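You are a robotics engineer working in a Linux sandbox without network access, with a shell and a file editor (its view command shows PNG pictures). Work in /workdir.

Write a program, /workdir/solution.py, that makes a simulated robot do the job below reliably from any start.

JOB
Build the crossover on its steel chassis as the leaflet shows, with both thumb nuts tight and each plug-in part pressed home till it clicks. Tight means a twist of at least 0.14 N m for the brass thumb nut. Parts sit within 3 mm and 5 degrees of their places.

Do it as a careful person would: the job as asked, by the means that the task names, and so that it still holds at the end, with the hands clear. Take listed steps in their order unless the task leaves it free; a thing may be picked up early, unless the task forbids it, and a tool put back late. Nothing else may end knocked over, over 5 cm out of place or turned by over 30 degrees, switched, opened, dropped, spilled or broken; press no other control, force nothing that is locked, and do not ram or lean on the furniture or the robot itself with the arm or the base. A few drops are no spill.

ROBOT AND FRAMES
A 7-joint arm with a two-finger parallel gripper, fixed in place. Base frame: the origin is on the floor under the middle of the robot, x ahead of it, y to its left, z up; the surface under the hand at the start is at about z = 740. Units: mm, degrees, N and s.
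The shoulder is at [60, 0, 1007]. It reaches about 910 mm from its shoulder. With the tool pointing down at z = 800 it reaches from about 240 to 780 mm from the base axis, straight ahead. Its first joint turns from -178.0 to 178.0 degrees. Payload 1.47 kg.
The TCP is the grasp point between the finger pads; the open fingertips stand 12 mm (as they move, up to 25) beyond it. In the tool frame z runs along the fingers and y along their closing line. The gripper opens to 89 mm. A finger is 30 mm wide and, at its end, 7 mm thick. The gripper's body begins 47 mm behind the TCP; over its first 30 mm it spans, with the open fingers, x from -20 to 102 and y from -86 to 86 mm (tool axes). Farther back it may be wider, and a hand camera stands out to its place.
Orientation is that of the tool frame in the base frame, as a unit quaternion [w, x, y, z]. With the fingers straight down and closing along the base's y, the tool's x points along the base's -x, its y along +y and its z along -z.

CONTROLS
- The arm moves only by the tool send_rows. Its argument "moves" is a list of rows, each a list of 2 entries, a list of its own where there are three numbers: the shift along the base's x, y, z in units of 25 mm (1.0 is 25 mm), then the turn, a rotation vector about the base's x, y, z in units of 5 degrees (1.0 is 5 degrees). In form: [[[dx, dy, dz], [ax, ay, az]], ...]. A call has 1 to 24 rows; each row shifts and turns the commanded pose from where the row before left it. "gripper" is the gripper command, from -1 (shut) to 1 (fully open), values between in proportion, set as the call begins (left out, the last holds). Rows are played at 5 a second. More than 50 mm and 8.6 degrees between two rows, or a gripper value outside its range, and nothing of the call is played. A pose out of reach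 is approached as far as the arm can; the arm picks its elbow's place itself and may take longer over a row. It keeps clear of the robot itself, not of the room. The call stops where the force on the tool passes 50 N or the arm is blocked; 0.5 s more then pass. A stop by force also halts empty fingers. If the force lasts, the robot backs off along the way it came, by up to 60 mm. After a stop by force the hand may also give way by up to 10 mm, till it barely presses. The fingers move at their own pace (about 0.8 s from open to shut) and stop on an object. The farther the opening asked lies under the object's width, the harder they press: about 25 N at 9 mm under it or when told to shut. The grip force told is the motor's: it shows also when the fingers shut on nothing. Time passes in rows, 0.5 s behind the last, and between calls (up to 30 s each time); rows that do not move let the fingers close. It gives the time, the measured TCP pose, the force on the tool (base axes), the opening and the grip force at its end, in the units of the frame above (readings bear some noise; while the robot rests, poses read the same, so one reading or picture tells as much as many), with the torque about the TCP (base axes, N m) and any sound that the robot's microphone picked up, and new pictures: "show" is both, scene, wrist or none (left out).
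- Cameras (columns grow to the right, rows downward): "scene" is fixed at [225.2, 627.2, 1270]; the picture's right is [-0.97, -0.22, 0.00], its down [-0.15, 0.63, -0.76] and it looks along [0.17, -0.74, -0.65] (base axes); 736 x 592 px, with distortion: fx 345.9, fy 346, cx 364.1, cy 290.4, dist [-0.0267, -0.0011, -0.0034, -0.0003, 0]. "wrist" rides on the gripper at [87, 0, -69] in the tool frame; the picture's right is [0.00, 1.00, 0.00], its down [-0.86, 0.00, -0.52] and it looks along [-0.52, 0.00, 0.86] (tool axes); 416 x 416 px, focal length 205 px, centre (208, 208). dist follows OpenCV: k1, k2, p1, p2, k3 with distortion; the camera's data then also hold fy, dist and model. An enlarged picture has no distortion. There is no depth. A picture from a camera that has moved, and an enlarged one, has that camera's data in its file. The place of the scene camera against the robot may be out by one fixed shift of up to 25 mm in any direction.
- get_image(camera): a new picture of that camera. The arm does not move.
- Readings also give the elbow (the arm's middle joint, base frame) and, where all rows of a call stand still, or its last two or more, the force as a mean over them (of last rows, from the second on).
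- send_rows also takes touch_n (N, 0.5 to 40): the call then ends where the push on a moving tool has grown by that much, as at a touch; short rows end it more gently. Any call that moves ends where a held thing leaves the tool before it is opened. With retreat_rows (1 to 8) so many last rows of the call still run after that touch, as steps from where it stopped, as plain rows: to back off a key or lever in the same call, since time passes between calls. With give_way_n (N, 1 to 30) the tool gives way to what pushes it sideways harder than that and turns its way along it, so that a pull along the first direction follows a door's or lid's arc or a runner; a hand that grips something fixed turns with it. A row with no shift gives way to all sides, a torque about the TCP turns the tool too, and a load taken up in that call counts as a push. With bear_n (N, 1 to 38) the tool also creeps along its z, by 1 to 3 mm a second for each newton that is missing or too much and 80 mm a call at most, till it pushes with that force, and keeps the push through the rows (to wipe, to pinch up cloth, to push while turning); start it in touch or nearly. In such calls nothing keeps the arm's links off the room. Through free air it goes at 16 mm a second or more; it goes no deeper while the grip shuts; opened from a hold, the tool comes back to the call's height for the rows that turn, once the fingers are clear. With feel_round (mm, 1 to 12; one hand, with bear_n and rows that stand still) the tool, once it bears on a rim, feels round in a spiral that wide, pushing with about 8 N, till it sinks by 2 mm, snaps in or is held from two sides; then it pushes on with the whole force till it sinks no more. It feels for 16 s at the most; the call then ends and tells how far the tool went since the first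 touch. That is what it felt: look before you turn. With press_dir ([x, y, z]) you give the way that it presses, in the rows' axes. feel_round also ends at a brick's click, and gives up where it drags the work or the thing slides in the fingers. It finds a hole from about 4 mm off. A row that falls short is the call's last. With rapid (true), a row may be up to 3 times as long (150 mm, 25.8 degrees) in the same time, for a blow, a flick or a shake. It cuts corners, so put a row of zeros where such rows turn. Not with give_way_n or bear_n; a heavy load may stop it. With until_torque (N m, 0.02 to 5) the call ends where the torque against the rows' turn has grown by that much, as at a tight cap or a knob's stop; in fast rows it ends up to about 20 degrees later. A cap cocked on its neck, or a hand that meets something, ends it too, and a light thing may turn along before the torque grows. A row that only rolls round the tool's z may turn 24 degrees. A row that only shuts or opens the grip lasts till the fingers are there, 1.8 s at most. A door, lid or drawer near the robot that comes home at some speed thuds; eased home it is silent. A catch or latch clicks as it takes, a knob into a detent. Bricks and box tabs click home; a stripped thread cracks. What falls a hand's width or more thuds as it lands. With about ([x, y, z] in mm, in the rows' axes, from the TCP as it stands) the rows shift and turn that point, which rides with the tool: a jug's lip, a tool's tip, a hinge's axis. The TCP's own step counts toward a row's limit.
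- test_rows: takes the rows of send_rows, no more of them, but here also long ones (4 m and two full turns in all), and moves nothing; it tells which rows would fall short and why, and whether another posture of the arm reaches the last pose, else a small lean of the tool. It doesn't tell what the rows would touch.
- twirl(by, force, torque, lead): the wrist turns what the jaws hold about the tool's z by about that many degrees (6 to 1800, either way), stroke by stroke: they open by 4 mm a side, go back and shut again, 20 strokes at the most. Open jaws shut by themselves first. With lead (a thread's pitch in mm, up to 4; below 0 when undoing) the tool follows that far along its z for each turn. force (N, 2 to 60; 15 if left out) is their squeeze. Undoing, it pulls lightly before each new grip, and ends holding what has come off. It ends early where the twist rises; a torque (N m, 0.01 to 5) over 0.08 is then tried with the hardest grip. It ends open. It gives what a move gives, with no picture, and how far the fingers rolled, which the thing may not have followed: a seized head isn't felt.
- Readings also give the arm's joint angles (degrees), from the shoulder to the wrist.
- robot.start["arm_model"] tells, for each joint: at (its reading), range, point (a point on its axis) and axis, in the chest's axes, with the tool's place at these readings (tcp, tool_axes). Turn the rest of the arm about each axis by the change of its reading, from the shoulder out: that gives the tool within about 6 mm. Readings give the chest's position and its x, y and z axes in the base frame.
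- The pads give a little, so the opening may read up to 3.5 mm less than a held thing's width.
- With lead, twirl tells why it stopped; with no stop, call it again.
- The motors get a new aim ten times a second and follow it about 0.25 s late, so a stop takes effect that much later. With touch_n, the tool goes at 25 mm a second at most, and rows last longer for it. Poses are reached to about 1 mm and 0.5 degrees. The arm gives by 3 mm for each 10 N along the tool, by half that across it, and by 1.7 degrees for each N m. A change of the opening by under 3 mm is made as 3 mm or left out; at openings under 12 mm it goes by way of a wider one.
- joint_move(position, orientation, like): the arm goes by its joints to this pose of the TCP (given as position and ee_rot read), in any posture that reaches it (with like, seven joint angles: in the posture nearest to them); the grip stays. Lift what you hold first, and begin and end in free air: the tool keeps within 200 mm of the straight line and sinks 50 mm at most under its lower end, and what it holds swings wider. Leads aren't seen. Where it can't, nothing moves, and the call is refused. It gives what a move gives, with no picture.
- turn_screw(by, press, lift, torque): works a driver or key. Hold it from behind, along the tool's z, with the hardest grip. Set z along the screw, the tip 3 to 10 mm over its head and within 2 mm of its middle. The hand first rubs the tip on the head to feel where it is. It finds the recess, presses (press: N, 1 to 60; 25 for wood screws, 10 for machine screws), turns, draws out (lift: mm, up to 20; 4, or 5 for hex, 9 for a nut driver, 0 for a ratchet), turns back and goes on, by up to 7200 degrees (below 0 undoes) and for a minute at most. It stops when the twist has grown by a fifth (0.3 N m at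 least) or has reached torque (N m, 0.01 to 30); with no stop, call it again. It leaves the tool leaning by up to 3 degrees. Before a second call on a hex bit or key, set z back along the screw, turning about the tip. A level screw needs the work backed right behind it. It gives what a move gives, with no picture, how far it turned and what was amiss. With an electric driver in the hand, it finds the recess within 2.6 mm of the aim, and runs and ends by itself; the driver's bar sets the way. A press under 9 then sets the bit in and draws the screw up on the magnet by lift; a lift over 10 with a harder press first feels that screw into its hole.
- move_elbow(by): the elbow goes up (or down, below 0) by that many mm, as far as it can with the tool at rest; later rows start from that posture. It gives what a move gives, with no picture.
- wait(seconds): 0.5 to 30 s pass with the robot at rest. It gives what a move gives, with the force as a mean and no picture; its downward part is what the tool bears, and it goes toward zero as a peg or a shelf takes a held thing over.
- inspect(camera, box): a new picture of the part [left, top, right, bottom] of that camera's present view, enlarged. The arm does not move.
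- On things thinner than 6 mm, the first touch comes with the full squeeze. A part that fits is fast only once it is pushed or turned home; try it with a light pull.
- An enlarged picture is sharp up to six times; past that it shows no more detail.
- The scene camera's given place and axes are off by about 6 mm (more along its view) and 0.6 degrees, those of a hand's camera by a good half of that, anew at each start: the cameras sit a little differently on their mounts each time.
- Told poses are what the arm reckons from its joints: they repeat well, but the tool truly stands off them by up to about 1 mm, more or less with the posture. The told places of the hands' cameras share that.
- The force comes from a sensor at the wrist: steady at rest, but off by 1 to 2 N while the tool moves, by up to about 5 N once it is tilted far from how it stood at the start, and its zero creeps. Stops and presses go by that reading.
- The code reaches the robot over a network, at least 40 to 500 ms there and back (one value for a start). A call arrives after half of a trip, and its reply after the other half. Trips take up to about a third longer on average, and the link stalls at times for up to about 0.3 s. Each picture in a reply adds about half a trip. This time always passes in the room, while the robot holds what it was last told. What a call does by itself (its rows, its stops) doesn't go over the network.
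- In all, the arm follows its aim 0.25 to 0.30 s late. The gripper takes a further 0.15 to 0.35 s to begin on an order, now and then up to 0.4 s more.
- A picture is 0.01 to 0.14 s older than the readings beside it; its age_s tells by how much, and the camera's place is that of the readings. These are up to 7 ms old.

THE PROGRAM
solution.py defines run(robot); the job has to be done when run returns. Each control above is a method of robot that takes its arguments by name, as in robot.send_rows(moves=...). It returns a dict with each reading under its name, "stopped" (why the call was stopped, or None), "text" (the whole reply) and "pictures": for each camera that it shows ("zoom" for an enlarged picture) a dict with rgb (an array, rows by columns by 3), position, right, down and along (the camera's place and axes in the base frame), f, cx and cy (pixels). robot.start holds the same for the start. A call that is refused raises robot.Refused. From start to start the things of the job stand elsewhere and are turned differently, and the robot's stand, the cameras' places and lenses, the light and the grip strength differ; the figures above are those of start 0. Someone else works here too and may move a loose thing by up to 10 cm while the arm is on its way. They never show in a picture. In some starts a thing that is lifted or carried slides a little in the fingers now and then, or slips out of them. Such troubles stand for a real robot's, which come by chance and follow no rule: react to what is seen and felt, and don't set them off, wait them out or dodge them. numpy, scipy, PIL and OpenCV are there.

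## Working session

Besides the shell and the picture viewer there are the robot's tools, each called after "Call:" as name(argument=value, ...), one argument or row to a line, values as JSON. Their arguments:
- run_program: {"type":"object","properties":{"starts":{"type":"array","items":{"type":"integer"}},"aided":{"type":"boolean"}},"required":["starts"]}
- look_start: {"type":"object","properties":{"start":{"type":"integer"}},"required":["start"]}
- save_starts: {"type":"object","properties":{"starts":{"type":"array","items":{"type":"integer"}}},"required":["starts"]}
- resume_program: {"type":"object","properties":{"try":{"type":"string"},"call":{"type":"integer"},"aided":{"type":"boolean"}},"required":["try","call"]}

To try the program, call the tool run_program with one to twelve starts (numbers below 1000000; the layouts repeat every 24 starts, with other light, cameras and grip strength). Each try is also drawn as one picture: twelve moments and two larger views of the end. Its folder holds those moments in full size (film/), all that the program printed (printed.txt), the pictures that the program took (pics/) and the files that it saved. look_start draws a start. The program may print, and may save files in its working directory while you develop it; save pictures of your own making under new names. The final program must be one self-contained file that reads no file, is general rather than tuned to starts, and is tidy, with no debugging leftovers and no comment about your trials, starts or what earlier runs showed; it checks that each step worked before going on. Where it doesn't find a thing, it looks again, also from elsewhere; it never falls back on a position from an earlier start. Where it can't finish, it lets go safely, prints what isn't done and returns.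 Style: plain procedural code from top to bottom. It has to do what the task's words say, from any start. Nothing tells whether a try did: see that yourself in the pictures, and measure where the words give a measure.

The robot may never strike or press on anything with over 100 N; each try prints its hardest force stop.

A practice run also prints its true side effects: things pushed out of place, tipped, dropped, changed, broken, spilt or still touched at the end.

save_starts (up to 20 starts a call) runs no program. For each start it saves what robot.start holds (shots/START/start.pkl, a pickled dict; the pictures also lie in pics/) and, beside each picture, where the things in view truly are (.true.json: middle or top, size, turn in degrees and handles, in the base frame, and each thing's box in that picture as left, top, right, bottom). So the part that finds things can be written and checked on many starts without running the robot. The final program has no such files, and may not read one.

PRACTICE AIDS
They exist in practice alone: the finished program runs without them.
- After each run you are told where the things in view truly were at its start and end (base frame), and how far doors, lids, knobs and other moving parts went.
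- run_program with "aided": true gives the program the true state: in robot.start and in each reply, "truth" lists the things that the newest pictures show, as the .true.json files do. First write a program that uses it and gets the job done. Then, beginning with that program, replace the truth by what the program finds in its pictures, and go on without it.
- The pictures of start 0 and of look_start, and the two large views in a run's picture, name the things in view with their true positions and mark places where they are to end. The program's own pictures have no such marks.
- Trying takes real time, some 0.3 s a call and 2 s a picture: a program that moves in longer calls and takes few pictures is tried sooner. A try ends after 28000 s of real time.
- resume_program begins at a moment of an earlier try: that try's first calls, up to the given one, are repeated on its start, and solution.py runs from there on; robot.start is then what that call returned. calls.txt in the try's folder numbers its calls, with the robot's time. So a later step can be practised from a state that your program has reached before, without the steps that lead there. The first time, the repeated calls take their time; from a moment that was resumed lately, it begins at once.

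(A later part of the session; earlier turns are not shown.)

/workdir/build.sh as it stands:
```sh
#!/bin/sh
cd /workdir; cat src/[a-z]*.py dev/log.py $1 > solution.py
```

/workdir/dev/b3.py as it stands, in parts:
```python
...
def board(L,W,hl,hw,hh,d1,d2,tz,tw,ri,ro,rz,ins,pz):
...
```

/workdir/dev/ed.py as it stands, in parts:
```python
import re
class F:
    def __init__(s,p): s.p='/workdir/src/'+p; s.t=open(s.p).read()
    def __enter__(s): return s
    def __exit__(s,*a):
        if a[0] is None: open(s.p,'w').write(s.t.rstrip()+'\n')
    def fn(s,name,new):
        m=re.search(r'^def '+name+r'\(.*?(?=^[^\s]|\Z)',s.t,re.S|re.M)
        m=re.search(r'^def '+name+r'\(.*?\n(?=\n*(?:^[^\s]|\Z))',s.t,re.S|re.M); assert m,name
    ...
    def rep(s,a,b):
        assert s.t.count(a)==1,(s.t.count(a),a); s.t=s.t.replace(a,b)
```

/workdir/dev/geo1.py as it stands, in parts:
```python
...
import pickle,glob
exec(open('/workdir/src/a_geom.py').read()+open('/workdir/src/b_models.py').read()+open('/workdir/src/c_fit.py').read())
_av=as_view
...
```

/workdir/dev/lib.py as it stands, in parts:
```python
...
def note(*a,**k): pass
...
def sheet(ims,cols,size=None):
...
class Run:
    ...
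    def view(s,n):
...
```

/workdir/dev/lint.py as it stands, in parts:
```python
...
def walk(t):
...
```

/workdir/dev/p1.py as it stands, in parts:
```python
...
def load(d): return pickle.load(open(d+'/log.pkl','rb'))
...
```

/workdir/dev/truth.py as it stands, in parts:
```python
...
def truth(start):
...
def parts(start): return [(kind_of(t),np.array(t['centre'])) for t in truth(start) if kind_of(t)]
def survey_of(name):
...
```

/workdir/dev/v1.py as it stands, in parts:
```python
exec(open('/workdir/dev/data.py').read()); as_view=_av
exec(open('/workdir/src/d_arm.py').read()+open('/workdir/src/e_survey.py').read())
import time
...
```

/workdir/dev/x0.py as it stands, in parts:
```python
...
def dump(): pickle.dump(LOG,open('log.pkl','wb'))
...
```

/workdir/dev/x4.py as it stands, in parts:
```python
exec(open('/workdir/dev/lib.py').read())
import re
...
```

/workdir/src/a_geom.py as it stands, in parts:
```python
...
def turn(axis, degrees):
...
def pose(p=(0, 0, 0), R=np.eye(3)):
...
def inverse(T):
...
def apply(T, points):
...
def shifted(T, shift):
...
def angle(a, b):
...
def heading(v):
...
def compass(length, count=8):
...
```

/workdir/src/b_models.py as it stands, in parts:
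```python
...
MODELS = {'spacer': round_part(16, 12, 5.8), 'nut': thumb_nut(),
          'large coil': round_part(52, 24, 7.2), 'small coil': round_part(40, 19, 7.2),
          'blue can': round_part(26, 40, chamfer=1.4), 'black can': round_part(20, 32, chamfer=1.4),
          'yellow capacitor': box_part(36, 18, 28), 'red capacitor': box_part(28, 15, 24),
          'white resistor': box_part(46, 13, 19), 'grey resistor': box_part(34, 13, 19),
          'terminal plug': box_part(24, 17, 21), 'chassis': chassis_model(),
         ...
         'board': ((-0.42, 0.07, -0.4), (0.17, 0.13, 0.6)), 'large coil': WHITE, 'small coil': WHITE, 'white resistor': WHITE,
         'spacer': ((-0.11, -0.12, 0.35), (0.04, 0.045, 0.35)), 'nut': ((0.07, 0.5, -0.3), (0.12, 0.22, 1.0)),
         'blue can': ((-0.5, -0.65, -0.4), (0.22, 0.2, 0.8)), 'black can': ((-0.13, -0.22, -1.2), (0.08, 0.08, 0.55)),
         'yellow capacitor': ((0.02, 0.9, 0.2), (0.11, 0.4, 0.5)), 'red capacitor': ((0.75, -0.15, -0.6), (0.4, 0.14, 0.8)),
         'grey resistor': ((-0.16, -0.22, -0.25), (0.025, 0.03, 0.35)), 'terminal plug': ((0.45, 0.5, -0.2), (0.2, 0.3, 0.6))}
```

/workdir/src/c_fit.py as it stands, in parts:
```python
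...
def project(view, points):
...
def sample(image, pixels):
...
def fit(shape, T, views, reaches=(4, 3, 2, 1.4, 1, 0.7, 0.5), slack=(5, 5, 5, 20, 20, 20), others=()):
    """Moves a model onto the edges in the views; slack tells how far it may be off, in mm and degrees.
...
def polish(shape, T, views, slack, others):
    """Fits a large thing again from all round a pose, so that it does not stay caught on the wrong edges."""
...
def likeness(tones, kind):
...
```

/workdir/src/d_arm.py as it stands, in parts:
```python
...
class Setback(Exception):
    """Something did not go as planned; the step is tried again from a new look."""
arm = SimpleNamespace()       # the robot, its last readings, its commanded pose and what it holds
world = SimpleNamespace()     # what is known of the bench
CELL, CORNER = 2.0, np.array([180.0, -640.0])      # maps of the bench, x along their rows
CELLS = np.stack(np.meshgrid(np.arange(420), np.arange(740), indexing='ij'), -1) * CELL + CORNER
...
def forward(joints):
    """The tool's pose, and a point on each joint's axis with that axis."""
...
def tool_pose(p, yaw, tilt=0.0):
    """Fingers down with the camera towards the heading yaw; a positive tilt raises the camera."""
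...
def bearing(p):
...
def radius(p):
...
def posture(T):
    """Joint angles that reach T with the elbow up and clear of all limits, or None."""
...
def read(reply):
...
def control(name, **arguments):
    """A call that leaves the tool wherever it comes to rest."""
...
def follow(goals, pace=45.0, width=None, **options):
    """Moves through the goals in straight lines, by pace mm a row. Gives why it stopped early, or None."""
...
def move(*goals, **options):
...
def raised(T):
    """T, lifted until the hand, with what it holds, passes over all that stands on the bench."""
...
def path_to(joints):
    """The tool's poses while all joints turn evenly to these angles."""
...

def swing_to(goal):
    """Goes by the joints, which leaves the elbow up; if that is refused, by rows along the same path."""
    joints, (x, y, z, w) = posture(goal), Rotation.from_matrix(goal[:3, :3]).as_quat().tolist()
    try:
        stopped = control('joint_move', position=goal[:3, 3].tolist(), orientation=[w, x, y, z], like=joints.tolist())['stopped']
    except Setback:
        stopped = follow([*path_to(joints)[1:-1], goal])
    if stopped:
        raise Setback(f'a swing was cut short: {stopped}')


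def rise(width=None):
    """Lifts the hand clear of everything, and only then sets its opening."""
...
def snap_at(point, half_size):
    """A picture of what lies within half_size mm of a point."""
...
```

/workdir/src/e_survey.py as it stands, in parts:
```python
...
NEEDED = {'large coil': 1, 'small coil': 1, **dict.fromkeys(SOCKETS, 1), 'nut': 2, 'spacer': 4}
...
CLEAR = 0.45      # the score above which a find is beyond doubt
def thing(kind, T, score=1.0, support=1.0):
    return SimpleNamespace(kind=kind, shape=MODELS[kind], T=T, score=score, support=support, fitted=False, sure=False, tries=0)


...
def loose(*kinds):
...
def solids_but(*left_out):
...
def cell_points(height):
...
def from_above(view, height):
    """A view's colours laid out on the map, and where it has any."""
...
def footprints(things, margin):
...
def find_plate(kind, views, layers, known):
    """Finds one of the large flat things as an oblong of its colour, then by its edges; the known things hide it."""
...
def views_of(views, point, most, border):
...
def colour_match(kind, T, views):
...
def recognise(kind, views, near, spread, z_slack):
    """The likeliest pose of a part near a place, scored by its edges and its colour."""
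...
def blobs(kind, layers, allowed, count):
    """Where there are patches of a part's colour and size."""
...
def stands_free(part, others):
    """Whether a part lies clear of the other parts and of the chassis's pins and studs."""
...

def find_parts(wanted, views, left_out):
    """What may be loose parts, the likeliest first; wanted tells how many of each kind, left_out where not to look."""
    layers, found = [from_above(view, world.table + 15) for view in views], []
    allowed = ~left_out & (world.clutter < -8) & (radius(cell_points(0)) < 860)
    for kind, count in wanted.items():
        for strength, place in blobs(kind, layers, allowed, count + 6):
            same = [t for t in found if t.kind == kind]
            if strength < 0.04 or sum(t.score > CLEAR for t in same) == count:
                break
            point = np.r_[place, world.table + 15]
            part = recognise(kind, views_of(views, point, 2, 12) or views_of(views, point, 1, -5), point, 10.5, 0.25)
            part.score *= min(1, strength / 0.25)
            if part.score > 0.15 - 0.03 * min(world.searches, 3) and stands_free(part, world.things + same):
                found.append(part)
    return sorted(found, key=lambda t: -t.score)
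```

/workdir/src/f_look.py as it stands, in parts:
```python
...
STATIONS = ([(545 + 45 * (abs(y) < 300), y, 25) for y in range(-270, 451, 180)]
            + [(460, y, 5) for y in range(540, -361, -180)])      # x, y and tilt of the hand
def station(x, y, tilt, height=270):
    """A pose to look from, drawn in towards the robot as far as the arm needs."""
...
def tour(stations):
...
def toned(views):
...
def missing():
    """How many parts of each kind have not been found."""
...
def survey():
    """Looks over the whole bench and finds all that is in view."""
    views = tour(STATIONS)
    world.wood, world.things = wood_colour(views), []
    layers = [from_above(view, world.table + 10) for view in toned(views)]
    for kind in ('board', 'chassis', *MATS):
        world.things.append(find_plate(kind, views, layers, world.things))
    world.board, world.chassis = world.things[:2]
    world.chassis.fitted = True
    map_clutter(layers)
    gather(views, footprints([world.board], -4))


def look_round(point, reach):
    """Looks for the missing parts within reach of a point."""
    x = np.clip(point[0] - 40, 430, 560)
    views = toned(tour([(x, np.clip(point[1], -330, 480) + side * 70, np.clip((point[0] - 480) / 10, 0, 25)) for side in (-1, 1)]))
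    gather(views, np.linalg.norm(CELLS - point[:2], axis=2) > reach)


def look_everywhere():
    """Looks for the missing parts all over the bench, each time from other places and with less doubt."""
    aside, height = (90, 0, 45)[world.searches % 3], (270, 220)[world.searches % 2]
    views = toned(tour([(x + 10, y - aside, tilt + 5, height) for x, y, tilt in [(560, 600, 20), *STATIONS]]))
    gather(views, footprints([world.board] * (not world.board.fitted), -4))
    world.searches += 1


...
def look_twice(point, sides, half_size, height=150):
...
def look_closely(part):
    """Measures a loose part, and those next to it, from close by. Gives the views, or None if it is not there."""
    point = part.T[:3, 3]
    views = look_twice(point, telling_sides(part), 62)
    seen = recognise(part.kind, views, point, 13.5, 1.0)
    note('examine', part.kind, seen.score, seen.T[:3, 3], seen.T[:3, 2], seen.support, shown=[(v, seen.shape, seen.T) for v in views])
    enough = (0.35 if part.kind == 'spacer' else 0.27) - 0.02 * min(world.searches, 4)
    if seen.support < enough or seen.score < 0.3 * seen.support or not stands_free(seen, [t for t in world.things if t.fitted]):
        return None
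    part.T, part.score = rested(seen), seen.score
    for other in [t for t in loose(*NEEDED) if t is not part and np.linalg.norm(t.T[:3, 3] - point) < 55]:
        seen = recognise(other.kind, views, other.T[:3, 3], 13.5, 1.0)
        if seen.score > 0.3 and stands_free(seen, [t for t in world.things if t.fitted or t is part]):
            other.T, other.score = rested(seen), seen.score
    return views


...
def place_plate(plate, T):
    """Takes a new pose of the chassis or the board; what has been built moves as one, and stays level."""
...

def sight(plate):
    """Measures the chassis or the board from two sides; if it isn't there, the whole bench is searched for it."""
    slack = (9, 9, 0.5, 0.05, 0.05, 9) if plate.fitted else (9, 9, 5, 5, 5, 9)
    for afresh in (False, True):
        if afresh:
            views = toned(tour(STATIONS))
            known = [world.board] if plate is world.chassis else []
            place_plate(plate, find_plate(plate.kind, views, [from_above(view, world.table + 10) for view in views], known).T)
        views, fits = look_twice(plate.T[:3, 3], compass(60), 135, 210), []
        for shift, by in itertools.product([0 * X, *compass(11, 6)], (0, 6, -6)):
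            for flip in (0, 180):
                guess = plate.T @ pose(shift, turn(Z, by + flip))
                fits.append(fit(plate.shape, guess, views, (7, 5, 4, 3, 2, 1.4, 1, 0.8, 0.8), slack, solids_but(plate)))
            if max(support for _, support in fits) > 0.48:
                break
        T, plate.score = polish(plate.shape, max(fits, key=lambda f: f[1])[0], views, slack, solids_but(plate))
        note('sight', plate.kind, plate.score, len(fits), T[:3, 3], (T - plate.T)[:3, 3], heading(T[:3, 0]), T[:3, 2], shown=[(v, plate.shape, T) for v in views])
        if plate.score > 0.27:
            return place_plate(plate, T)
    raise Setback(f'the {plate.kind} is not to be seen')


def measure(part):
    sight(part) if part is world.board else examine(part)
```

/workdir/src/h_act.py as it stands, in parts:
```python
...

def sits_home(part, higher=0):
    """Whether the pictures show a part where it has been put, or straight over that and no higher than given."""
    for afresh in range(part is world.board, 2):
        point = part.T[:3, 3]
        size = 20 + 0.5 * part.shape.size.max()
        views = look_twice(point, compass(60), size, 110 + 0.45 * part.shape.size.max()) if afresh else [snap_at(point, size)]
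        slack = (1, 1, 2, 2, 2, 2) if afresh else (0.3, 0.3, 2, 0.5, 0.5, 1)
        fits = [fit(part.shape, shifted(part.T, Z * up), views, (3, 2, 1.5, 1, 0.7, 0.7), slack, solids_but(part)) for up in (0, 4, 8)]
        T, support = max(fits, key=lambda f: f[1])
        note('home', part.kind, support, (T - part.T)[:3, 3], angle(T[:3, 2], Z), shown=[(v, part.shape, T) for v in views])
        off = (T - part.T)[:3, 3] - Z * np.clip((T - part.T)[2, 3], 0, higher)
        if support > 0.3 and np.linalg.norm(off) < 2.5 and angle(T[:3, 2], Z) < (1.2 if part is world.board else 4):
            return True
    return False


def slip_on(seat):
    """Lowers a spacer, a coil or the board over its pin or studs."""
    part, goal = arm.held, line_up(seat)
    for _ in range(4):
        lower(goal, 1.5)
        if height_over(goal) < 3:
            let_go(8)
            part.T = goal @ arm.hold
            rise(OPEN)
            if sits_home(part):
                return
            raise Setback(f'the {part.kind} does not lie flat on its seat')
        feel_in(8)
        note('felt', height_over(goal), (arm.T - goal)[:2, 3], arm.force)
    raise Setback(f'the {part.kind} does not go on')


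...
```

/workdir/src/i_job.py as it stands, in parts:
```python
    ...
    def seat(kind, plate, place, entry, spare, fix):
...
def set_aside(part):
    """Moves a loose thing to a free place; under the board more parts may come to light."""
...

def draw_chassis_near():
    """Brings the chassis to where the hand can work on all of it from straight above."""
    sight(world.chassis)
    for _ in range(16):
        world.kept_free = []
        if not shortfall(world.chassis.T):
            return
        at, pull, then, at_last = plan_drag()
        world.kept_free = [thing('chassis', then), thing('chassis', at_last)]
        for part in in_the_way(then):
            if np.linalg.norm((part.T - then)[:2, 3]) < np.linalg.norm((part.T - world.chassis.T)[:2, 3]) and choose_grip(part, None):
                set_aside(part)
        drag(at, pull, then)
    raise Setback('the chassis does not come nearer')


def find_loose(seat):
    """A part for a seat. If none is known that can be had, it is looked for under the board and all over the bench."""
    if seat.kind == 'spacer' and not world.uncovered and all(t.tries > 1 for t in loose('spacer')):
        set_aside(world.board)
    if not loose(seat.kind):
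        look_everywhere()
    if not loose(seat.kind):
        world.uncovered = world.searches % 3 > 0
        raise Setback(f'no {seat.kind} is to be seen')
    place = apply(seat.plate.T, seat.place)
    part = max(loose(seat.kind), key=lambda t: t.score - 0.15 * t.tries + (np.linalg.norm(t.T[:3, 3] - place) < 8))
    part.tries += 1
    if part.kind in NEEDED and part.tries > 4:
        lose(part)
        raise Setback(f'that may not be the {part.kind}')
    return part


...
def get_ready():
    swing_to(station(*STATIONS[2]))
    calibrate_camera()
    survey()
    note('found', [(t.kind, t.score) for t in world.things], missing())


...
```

```bash
cd /workdir; python3 - <<'E'
import sys; sys.path.insert(0,'/workdir/dev')
from ed import F
with F('b_models.py') as f:
    f.rep("'spacer': ((-0.11, -0.12, 0.35), (0.04, 0.045, 0.35))","'spacer': ((-0.12, -0.135, 0.38), (0.04, 0.05, 0.38))")
with F('d_arm.py') as f:
    f.fn('swing_to','''
def swing_to(goal, joints, halvings=2):
    """Goes by the joints, which leaves the elbow up; if that is refused, in halves, and at last by rows."""
    x, y, z, w = Rotation.from_matrix(goal[:3, :3]).as_quat().tolist()
    try:
        stopped = control('joint_move', position=goal[:3, 3].tolist(), orientation=[w, x, y, z], like=joints.tolist())['stopped']
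    except Setback as refusal:
        note('refused', halvings, arm.joints, joints, refusal)
        halfway = (arm.joints + joints) / 2
        if halvings:
            swing_to(forward(halfway)[0], halfway, halvings - 1)
            return swing_to(goal, joints, halvings - 1)
        stopped = follow([*path_to(joints)[1:-1], goal])
    if stopped:
        raise Setback(f'a swing was cut short: {stopped}')
''')
    f.fn('travel','''
def cross(end):
    """Goes across to a raised pose, higher where the arm's own path would sag. Tells whether there was a way."""
    joints = posture(end)
    sags = np.array([(raised(T) - T)[2, 3] for T in path_to(joints)])
    for first, last in sorted(itertools.product((0, 15, 35, 60, 100, 160), repeat=2), key=lambda lifts: lifts[0] * 1.1 + lifts[1]):
        above = shifted(end, Z * last)
        if (sags - np.linspace(first, last, len(sags))).max() < 7 and posture(above) is not None:
            if first:
                move(shifted(arm.aim, Z * first))
            if first or last or np.abs(joints - arm.joints).max() > 20 or follow([end]):
                swing_to(above, posture(above))
            if last:
                move(end)
            return True
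    return False


def travel(goal, width=None):
    """Straight up, across and gently down to the goal; if need be, by way of a place high over the bench."""
    rise(width)
    end, yaw = raised(goal), bearing(arm.aim[:3, 3])
    if posture(end) is None:
        raise Setback('a place is out of reach')
    if not cross(end) and not (cross(tool_pose(turn(Z, yaw) @ (500, 0, world.table + 280), yaw)) and cross(end)):
        raise Setback('there is no clear way')
    if (end - goal)[2, 3] > 1:
        move(goal, pace=5, touch_n=8)
''')
with F('e_survey.py') as f:
    f.rep("fitted=False, sure=False, tries=0)","fitted=False, sure=False, lead=0.0, tries=0)")
    f.fn('lose','''
def forget(part):
    world.things = [t for t in world.things if t is not part]


def lose(part):
    """Strikes a part off what is known, and notes where to look for it."""
    forget(part)
    world.lost.append(part.T[:3, 3])
''')
    f.fn('find_parts','''
def perched(part):
    """Whether a thing lies on top of the chassis or the board."""
    places = [(apply(inverse(plate.T), part.T[:3, 3]), plate.shape.size) for plate in (world.chassis, world.board)]
    return any(local[2] > 2 and (np.abs(local) < size / 2 + 6)[:2].all() for local, size in places)


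def find_parts(wanted, views, area):
    """What may be loose parts within an area of the map, the likeliest first; wanted tells how many of each kind."""
    layers, found, eased = [from_above(view, world.table + 15) for view in views], [], min(world.searches, 3)
    area = area & (world.clutter < -8) & (radius(cell_points(0)) < 900)
    for kind, count in wanted.items():
        known = [t for t in world.things if t.kind in NEEDED] + [t for t in found if t.score > CLEAR]
        for strength, place in blobs(kind, layers, area & ~footprints(known, 3), count + 6 + 3 * eased):
            same = [t for t in found if t.kind == kind]
            if strength < 0.04 or sum(t.score > CLEAR for t in same) == count:
                break
            point = np.r_[place, world.table + 15]
            part = recognise(kind, views_of(views, point, 2, 12) or views_of(views, point, 1, -5), point, 10.5, 0.25)
            part.score *= min(1, strength / 0.25)
            if part.score > 0.15 - 0.03 * eased and stands_free(part, world.things + same):
                found.append(part)
    return sorted(found, key=lambda t: -t.score)
''')
with F('f_look.py') as f:
    f.fn('gather','''
def plates_area():
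    return footprints([world.chassis], 6) | footprints([world.board], -4)


def gather(views, area):
    """Adds the missing parts that some views show to what is known; a doubtful find has to stand a close look.
    The chassis and the board, where much looks like a part, are searched last."""
    for patch in (area & ~plates_area(), area & plates_area()):
        for part in find_parts(missing(), views, patch):
            if part.kind in missing() and stands_free(part, world.things):
                try:
                    if (part.score > CLEAR and not perched(part)) or (look_closely(part) and stands_free(part, world.things)):
                        world.things.append(part)
                except Setback:
                    rise()
''')
    f.rep("gather(views, footprints([world.board], -4))","gather(views, ~plates_area())")
    f.rep("gather(views, np.linalg.norm(CELLS - point[:2], axis=2) > reach)","gather(views, np.linalg.norm(CELLS - point[:2], axis=2) < reach)")
    f.rep("gather(views, footprints([world.board] * (not world.board.fitted), -4))","gather(views, np.full(CELLS.shape[:2], True))")
    f.rep("enough = (0.35 if part.kind == 'spacer' else 0.27)","enough = (0.45 if perched(seen) else 0.35 if part.kind == 'spacer' else 0.27)")
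    f.fn('sight','''
def sight(plate):
    """Measures the chassis or the board from two sides; if it isn't there, the whole bench is searched for it.
    Which way round it lies is settled by the lead that one way has gained over all looks."""
    slack = (9, 9, 0.5, 0.05, 0.05, 9) if plate.fitted else (9, 9, 5, 5, 5, 9)
    for afresh in (False, True):
        if afresh:
            views, plate.lead = toned(tour(STATIONS)), 0.0
            known = [world.board] if plate is world.chassis else []
            place_plate(plate, find_plate(plate.kind, views, [from_above(view, world.table + 10) for view in views], known).T)
        views, best = look_twice(plate.T[:3, 3], compass(60), 135, 210), [(plate.T, 0.0)] * 2
        for shift, by in itertools.product([0 * X, *compass(11, 6)], (0, 6, -6)):
            for way in (0, 1):
                guess = plate.T @ pose(shift, turn(Z, by + 180 * way))
                found = fit(plate.shape, guess, views, (7, 5, 4, 3, 2, 1.4, 1, 0.8, 0.8), slack, solids_but(plate))
                best[way] = max(best[way], found, key=lambda f: f[1])
            if max(support for _, support in best) > 0.48:
                break
        lead = plate.lead + best[0][1] - best[1][1]
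        T, plate.score = polish(plate.shape, best[int(lead < 0)][0], views, slack, solids_but(plate))
        note('sight', plate.kind, plate.score, best[0][1], best[1][1], T[:3, 3], (T - plate.T)[:3, 3], heading(T[:3, 0]), T[:3, 2], shown=[(v, plate.shape, T) for v in views])
        if plate.score > 0.27:
            plate.lead = min(abs(lead), 0.2)
            return place_plate(plate, T)
    raise Setback(f'the {plate.kind} is not to be seen')
''')
with F('h_act.py') as f:
    f.fn('sits_home','''
def sits_home(part, higher=0):
    """Whether the pictures show a part where it has been put, or straight over that and no higher than given."""
    point, size = part.T[:3, 3], part.shape.size.max()
    for afresh in (False, True):
        views = look_twice(point, compass(60), 20 + size / 2, 110 + size / 2) if afresh else [snap_at(point, 20 + size / 2)]
        slack = (1, 1, 2, 2, 2, 2) if afresh else (0.3, 0.3, 2, 0.5, 0.5, 1)
        fits = [fit(part.shape, shifted(part.T, Z * up), views, (3, 2, 1.5, 1, 0.7, 0.7), slack, solids_but(part)) for up in (0, 4, 8)]
        T, support = max(fits, key=lambda f: f[1])
        note('home', part.kind, support, (T - part.T)[:3, 3], angle(T[:3, 2], Z), shown=[(v, part.shape, T) for v in views])
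        off = (T - part.T)[:3, 3] - Z * np.clip((T - part.T)[2, 3], 0, higher)
        if support > 0.3 and np.linalg.norm(off) < 2.5 and angle(T[:3, 2], Z) < 4:
            return True
    return False


def lies_flat(board):
    """Whether the board lies level on its spacers; if so, it tells from now on where the chassis is."""
    home = board.T
    sight(board)
    seen = board.T
    if abs((seen - home)[2, 3]) < 2.5 and np.linalg.norm((seen - home)[:2, 3]) < 9 and angle(seen[:3, 2], Z) < 1.2:
        board.T, board.fitted = home, True
        place_plate(board, seen)
    return board.fitted
''')
    f.rep("""            if sits_home(part):
                return
            raise Setback(f'the {part.kind} does not lie flat""","""            if lies_flat(part) if part is world.board else sits_home(part):
                return
            raise Setback(f'the {part.kind} does not lie flat""")
with F('i_job.py') as f:
    f.rep("""def find_loose(seat):""",'''def clear_off(kind):
    """Takes off the chassis a board that did not go home, and whatever else has come to lie there but this kind of part."""
    if not world.board.fitted and perched(world.board):
        set_aside(world.board)
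    for stray in [t for t in loose(*NEEDED) if t.kind != kind and perched(t)]:
        stray.tries += 1
        forget(stray) if stray.tries > 2 else set_aside(stray)


def find_loose(seat):''')
    f.rep("""    place = apply(seat.plate.T, seat.place)
    part = max(loose(seat.kind), key=lambda t: t.score - 0.15 * t.tries + (np.linalg.norm(t.T[:3, 3] - place) < 8))
""","""    part = max(loose(seat.kind), key=lambda t: t.score - 0.15 * t.tries + perched(t))
""")
    f.rep("""        draw_chassis_near()
    part = find_loose(seat)""","""        draw_chassis_near()
    clear_off(seat.kind)
    part = find_loose(seat)""")
    f.rep("swing_to(station(*STATIONS[2]))","first = station(*STATIONS[2])\n    swing_to(first, posture(first))")
E
python3 dev/lint.py; for d in runs/01[0-6]*; do grep '^\*' $d/trace.txt | grep -A1 'grip board' | grep SETBACK | sed "s|^|$d |" | cut -c1-150; done
```

```text
unused globals set() lines 1796 longest 284
runs/015_start11 * 159 SETBACK a move was cut short: stopped in row 3: the held thing left the tool; the commanded pose is now the measured one
runs/015_start6 * 145 SETBACK a move was cut short: stopped in row 4: the held thing left the tool; the commanded pose is now the measured one
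runs/016_start25 * 245 SETBACK a move was cut short: stopped in row 1: the held thing left the tool; the commanded pose is now the measured one
runs/016_start25 * 260 SETBACK a move was cut short: stopped in row 4: the held thing left the tool; the commanded pose is now the measured onegrep: runs/010_start1/trace.txt: No such file or directory
grep: runs/010_start10/trace.txt: No such file or directory
grep: runs/010_start11/trace.txt: No such file or directory
grep: runs/010_start13/trace.txt: No such file or directory
grep: runs/010_start18/trace.txt: No such file or directory
grep: runs/010_start19/trace.txt: No such file or directory
grep: runs/010_start2/trace.txt: No such file or directory
grep: runs/010_start3/trace.txt: No such file or directory
grep: runs/010_start5/trace.txt: No such file or directory
grep: runs/010_start6/trace.txt: No such file or directory
grep: runs/010_start7/trace.txt: No such file or directory
grep: runs/010_start8/trace.txt: No such file or directory
```

```bash
cd /workdir; cat > dev/x5.py <<'E'
exec(open('/workdir/dev/lib.py').read()); exec(open('/workdir/dev/truth.py').read())
for name in sys.argv[1:]:
    try: R,views=survey_of(name)
    except Exception as e: continue
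    t0=time.process_time(); F=find_parts(missing(),views,~plates_area()); P=parts(R.start); out=[]
    for k,p in P:
        if footprints([world.board],3)[tuple(np.rint((p[:2]-CORNER)/CELL).astype(int))]: continue
        hit=[t for t in F if t.kind==k and np.linalg.norm((t.T[:3,3]-p)[:2])<11]
        if not hit or hit[0].score<0.25: out.append(f'{k}{p[:2].astype(int)}:'+(f'{hit[0].score:.2f}' if hit else 'NONE'))
    false=[t for t in F if not any(t.kind==k and np.linalg.norm((t.T[:3,3]-p)[:2])<11 for k,p in P)]
    print(name,'%ds'%(time.process_time()-t0),'; '.join(out),'| false',len(false),[(t.kind,t.T[:2,3].astype(int).tolist(),round(float(t.score),2)) for t in false if t.score>0.3],flush=True)
E
export OMP_NUM_THREADS=1 OPENBLAS_NUM_THREADS=1; time (ls runs | grep -E '^01[3-6]' | xargs -P2 -n 14 python3 dev/x5.py | sort)
```

```text
013_start10 10s  | false 2 [('spacer', [908, -77], 0.45), ('spacer', [881, 386], 0.38)]
013_start13 7s  | false 1 [('terminal plug', [529, -225], 0.51)]
013_start18 18s black can[ 608 -122]:0.25 | false 2 []
013_start7 20s  | false 12 [('spacer', [567, 601], 0.4), ('white resistor', [759, -184], 0.32)]
014_start12 15s  | false 1 [('terminal plug', [609, -216], 0.35)]
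014_start2 13s  | false 5 [('spacer', [607, -222], 0.32)]
014_start4 16s  | false 6 []
015_start0 10s  | false 0 []
015_start1 11s  | false 5 []
015_start10 9s  | false 1 [('spacer', [882, 387], 0.4)]
015_start11 15s  | false 6 []
015_start13 6s  | false 1 [('terminal plug', [529, -225], 0.46)]
015_start18 20s  | false 7 []
015_start6 12s blue can[670  20]:0.25; grey resistor[529 -78]:NONE | false 4 [('spacer', [596, -154], 0.3)]
015_start7 18s  | false 12 [('spacer', [567, 602], 0.47)]
016_start25 20s  | false 9 []
016_start26 10s  | false 2 [('spacer', [607, -222], 0.32)]
016_start27 14s  | false 2 [('spacer', [523, -71], 0.36)]
016_start28 15s  | false 7 []
016_start29 22s  | false 10 [('terminal plug', [623, -180], 0.38)]
016_start32 15s nut[ 849 -215]:0.19 | false 3 []
016_start33 15s  | false 10 [('terminal plug', [662, -232], 0.41), ('spacer', [589, -77], 0.37), ('spacer', [589, -102], 0.36)]
016_start36 16s spacer[663 246]:NONE | false 11 [('terminal plug', [607, -216], 0.4)]
016_start38 12s terminal plug[ 522 -213]:0.16 | false 3 []
016_start39 17s  | false 4 [('terminal plug', [582, -155], 0.35)]
016_start40 9s  | false 1 [('nut', [792, -253], 0.52)]
016_start41 12s  | false 1 []
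real	3m28.803s
user	6m39.362s
sys	0m1.414s
```

```bash
cd /workdir; sed -i 's/radius(cell_points(0)) < 900/radius(cell_points(0)) < 860/' src/e_survey.py; python3 - <<'E'
exec(open('/workdir/dev/lib.py').read()); exec(open('/workdir/dev/truth.py').read())
ims=[]
for name,kind,p in (('016_start36','spacer',(663,246,755)),('015_start6','grey resistor',(529,-78,750)),('016_start38','terminal plug',(522,-213,752)),('016_start32','nut',(849,-215,748))):
    R,views=survey_of(name); p=np.array(p,float)
    layers=[from_above(v,world.table+15) for v in views]
    print(name,[(round(s,2),q.astype(int).tolist()) for s,q in blobs(kind,layers,~plates_area()&(world.clutter<-8)&(radius(cell_points(0))<860),12)])
    vs=views_of(views,p,2,12); t=recognise(kind,vs,p,10.5,.25); print(t.T[:3,3],t.score,t.support,colour_match(kind,t.T,vs))
    for v in vs:
        u,w=project(v,p).astype(int); print('  ',sample(v.tones,project(v,p+(5,0,5))[None])[0,0],sample(v.rgb,project(v,p+(5,0,5))[None])[0,0])
        pad=lambda im: cv2.resize(np.pad(im,((50,50),(50,50),(0,0)))[w:w+100,u:u+100],(300,300))
        ims+=[pad(v.rgb),pad(np.dstack([likeness(v.tones,kind)*255]*3))]
sheet(ims,4)
E
```

```text
016_start36 [(0.32, [588, -156]), (0.3, [438, 414]), (0.3, [590, -130]), (0.29, [524, 396]), (0.25, [778, -262]), (0.24, [878, 228]), (0.24, [784, -242]), (0.23, [544, 294]), (0.22, [764, -240]), (0.22, [662, 244]), (0.21, [778, -116]), (0.21, [756, -146])]
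[662.44 244.6  753.93] 0.4293633837974145 0.5994997071179882 0.5129464864730835
   [-0.14 -0.16  0.42] [253.84 253.42 206.84]
   [-0.14 -0.17  0.43] [250.22 227.58 180.13]
015_start6 [(0.21, [644, 446]), (0.2, [636, 496]), (0.17, [568, 28]), (0.17, [620, -36]), (0.17, [642, 44]), (0.16, [622, 40]), (0.16, [568, -154]), (0.16, [646, -24]), (0.15, [762, 44]), (0.15, [662, 436]), (0.14, [760, -168]), (0.14, [564, 622])]
[530.43 -78.95 749.54] 0.4846638779255112 0.6531808039257104 0.5505724549293518
   [-0.14 -0.19 -0.15] [172.74 165.57 156.92]
   [-0.14 -0.19 -0.09] [166.66 159.94 151.61]
016_start38 [(0.13, [524, -212]), (0.08, [778, -268]), (0.06, [706, -282]), (0.06, [756, -200]), (0.04, [754, -36]), (0.03, [568, -210]), (0.03, [662, -186]), (0.03, [754, -62]), (0.02, [662, -208]), (0.02, [772, -24]), (0.02, [514, -230]), (0.01, [554, 468])]
[ 522.4  -214.01  751.19] 0.3173171676165342 0.617369562579504 0.2641780376434326
   [ 0.27  0.1  -0.05] [235.03 150.92 103.15]
   [0.24 0.1  0.06] [240.22 159.41 109.96]
016_start32 [(0.35, [554, -240]), (0.29, [664, -92]), (0.22, [854, -212]), (0.21, [646, -82]), (0.09, [810, 420]), (0.08, [788, 420]), (0.08, [740, 420]), (0.07, [762, 420]), (0.06, [692, 420]), (0.06, [718, 420]), (0.06, [644, -102]), (0.05, [666, -72])]
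[ 852.78 -213.85  750.74] 0.2197633685776268 0.31803234330629815 0.47749412059783936
   [0.03 0.3  0.12] [203.87 156.38  80.65]
   [0.01 0.33 0.08] [212.7  168.14  85.05]
```

View /tmp/m.png

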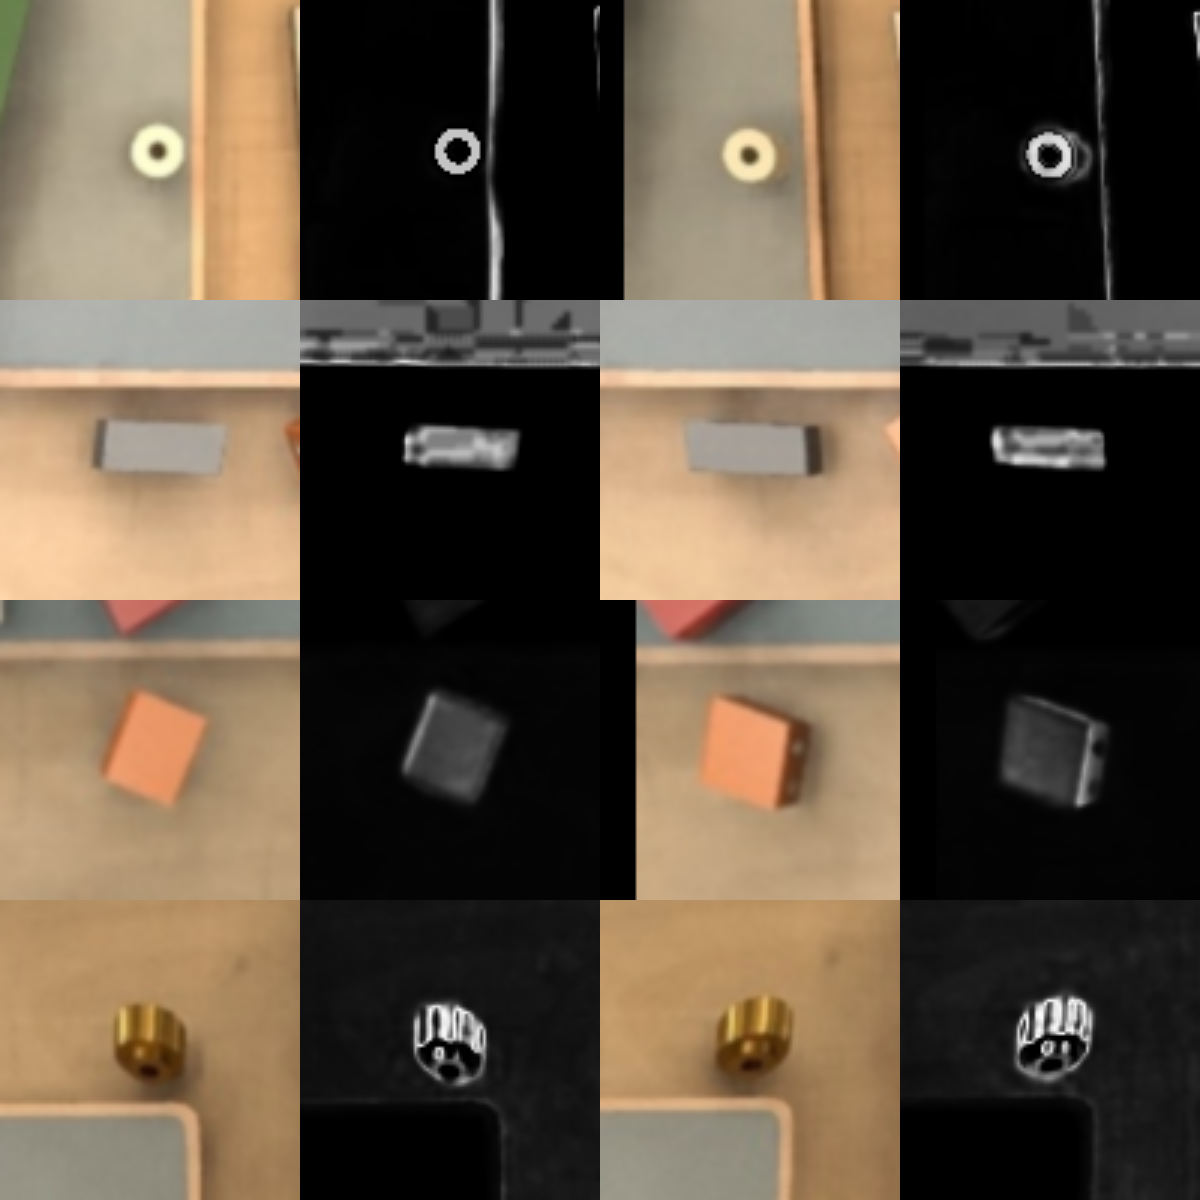

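```bash
cd /workdir; python3 - <<'E'
import sys; sys.path.insert(0,'/workdir/dev')
from ed import F
with F('e_survey.py') as f:
    f.rep("count + 6 + 3 * eased","count + 9 + 5 * eased")
with F('f_look.py') as f:
    f.rep('''def gather(views, area):
    """Adds the missing parts that some views show to what is known; a doubtful find has to stand a close look.''','''def gather(views, area, trusted=1.0):
    """Adds the missing parts that some views show to what is known; a find that scores less than trusted has to stand a close look.''')
    f.rep("if (part.score > CLEAR and not perched(part)) or (look","if part.score > trusted or (look")
    f.rep("gather(views, ~plates_area())","gather(views, ~plates_area(), CLEAR)")
E
cat > dev/x6.py <<'E'
exec(open('/workdir/dev/lib.py').read())
import re,collections
D=collections.defaultdict(list)
for name in sys.argv[1:]:
    R=Run(name); L=[l for l in open(f'/workdir/runs/{name}/trace.txt') if l.startswith('*')]
    for i,l in enumerate(L):
        m=re.match(r'\* (\d+) examine (.+?) ([\d.]+) \[(.+?)\]',l)
        if not m: continue
        g=[x for x in L[i+1:i+5] if ' grip ' in x or 'SETBACK' in x or ' examine ' in x]
        if not g or ' grip '+m[2] not in g[0] or abs(float(g[0].split('[')[0].split()[-1]))>4: continue
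        ns=[k for k in R.E if k<=int(m[1])][-2:]; h=min(k for k in R.E if k>int([x for x in L[i+1:i+5] if ' plan ' in x or ' hover ' in x][0].split()[1])-1)
        p=np.array(m[4].split(),float); Ts=R.thing(h,m[2])
        if not Ts: continue
        T=min(Ts,key=lambda T:np.linalg.norm(T[:3,3]-p))
        if np.linalg.norm(T[:3,3]-p)>4: continue
        views=[R.view(k) for k in ns]; shape=MODELS[m[2]]
        pts=apply(T,[np.array(q)*shape.size*0.26 for q in itertools.product((-1,0,1),repeat=3)])
        D[m[2]].append((name,ns[-1],[sample(v.tones,project(v,pts))[:,0] for v in views]))
pickle.dump(dict(D),open('/tmp/tones.pkl','wb'))
E
export OMP_NUM_THREADS=1; ls runs | grep -E '^01[3-6]' | xargs python3 dev/x6.py; cat > dev/x7.py <<'E'
exec(open('/workdir/dev/lib.py').read())
D=pickle.load(open('/tmp/tones.pkl','rb'))
for k,v in D.items():
    c=np.array([(lambda s:(max(s)+np.mean(s))/2)([likeness(t,k).mean() for t in ts]) for _,_,ts in v])
    a=np.array([np.median(t,0) for _,_,ts in v for t in ts])
    print(f'{k:17}',len(v),'match',np.sort(c)[:4],'med %.2f'%np.median(c),'5/50/95%',*np.percentile(a,[5,50,95],axis=0).T)
E
python3 dev/x7.py
```

```text
spacer            222 match [0.35 0.36 0.4  0.46] med 0.64 5/50/95% [-0.13 -0.11 -0.1 ] [-0.15 -0.11 -0.08] [0.17 0.37 0.48]
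large coil        27 match [0.64 0.74 0.74 0.76] med 0.87 5/50/95% [-0.13 -0.12 -0.11] [-0.17 -0.16 -0.14] [0.2  0.41 0.47]
small coil        33 match [0.51 0.6  0.71 0.72] med 0.82 5/50/95% [-0.13 -0.12 -0.11] [-0.17 -0.15 -0.13] [0.21 0.39 0.49]
nut               69 match [0.37 0.48 0.52 0.57] med 0.74 5/50/95% [-0.13  0.09  0.16] [0.11 0.52 0.67] [-0.69 -0.08  0.52]
blue can          23 match [0.4  0.4  0.41 0.45] med 0.77 5/50/95% [-0.6  -0.49 -0.19] [-0.7  -0.66 -0.4 ] [-0.82 -0.52 -0.26]
black can         26 match [0.25 0.27 0.29 0.3 ] med 0.72 5/50/95% [-0.15 -0.11 -0.06] [-0.23 -0.21 -0.13] [-1.32 -1.04 -0.58]
yellow capacitor  32 match [0.5  0.54 0.62 0.62] med 0.82 5/50/95% [-0.02  0.04  0.06] [0.46 0.89 1.33] [-0.08  0.2   0.32]
red capacitor     35 match [0.58 0.59 0.61 0.64] med 0.77 5/50/95% [0.38 0.78 0.95] [-0.16 -0.1  -0.02] [-1.07 -0.71 -0.22]
white resistor    30 match [0.66 0.68 0.7  0.72] med 0.81 5/50/95% [-0.14 -0.12 -0.11] [-0.17 -0.16 -0.13] [-0.02  0.39  0.59]
grey resistor     31 match [0.43 0.48 0.52 0.54] med 0.69 5/50/95% [-0.17 -0.16 -0.14] [-0.23 -0.21 -0.19] [-0.53 -0.1   0.1 ]
terminal plug     27 match [0.58 0.59 0.6  0.68] med 0.77 5/50/95% [0.31 0.43 0.5 ] [0.18 0.44 0.67] [-0.49 -0.22  0.04]
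```

```bash
cd /workdir; python3 - <<'E'
import sys; sys.path.insert(0,'/workdir/dev')
from ed import F
with F('b_models.py') as f:
    f.rep("'terminal plug': ((0.45, 0.5, -0.2), (0.2, 0.3, 0.6))","'terminal plug': ((0.42, 0.42, -0.2), (0.19, 0.32, 0.6))")
    f.rep("'grey resistor': ((-0.16, -0.22, -0.25)","'grey resistor': ((-0.155, -0.21, -0.22)")
    f.rep("((-0.13, -0.22, -1.2), (0.08, 0.08, 0.55))","((-0.12, -0.21, -1.15), (0.08, 0.08, 0.55))")
E
python3 dev/lint.py; ./build.sh
```

```text
unused globals set() lines 1796 longest 284
```

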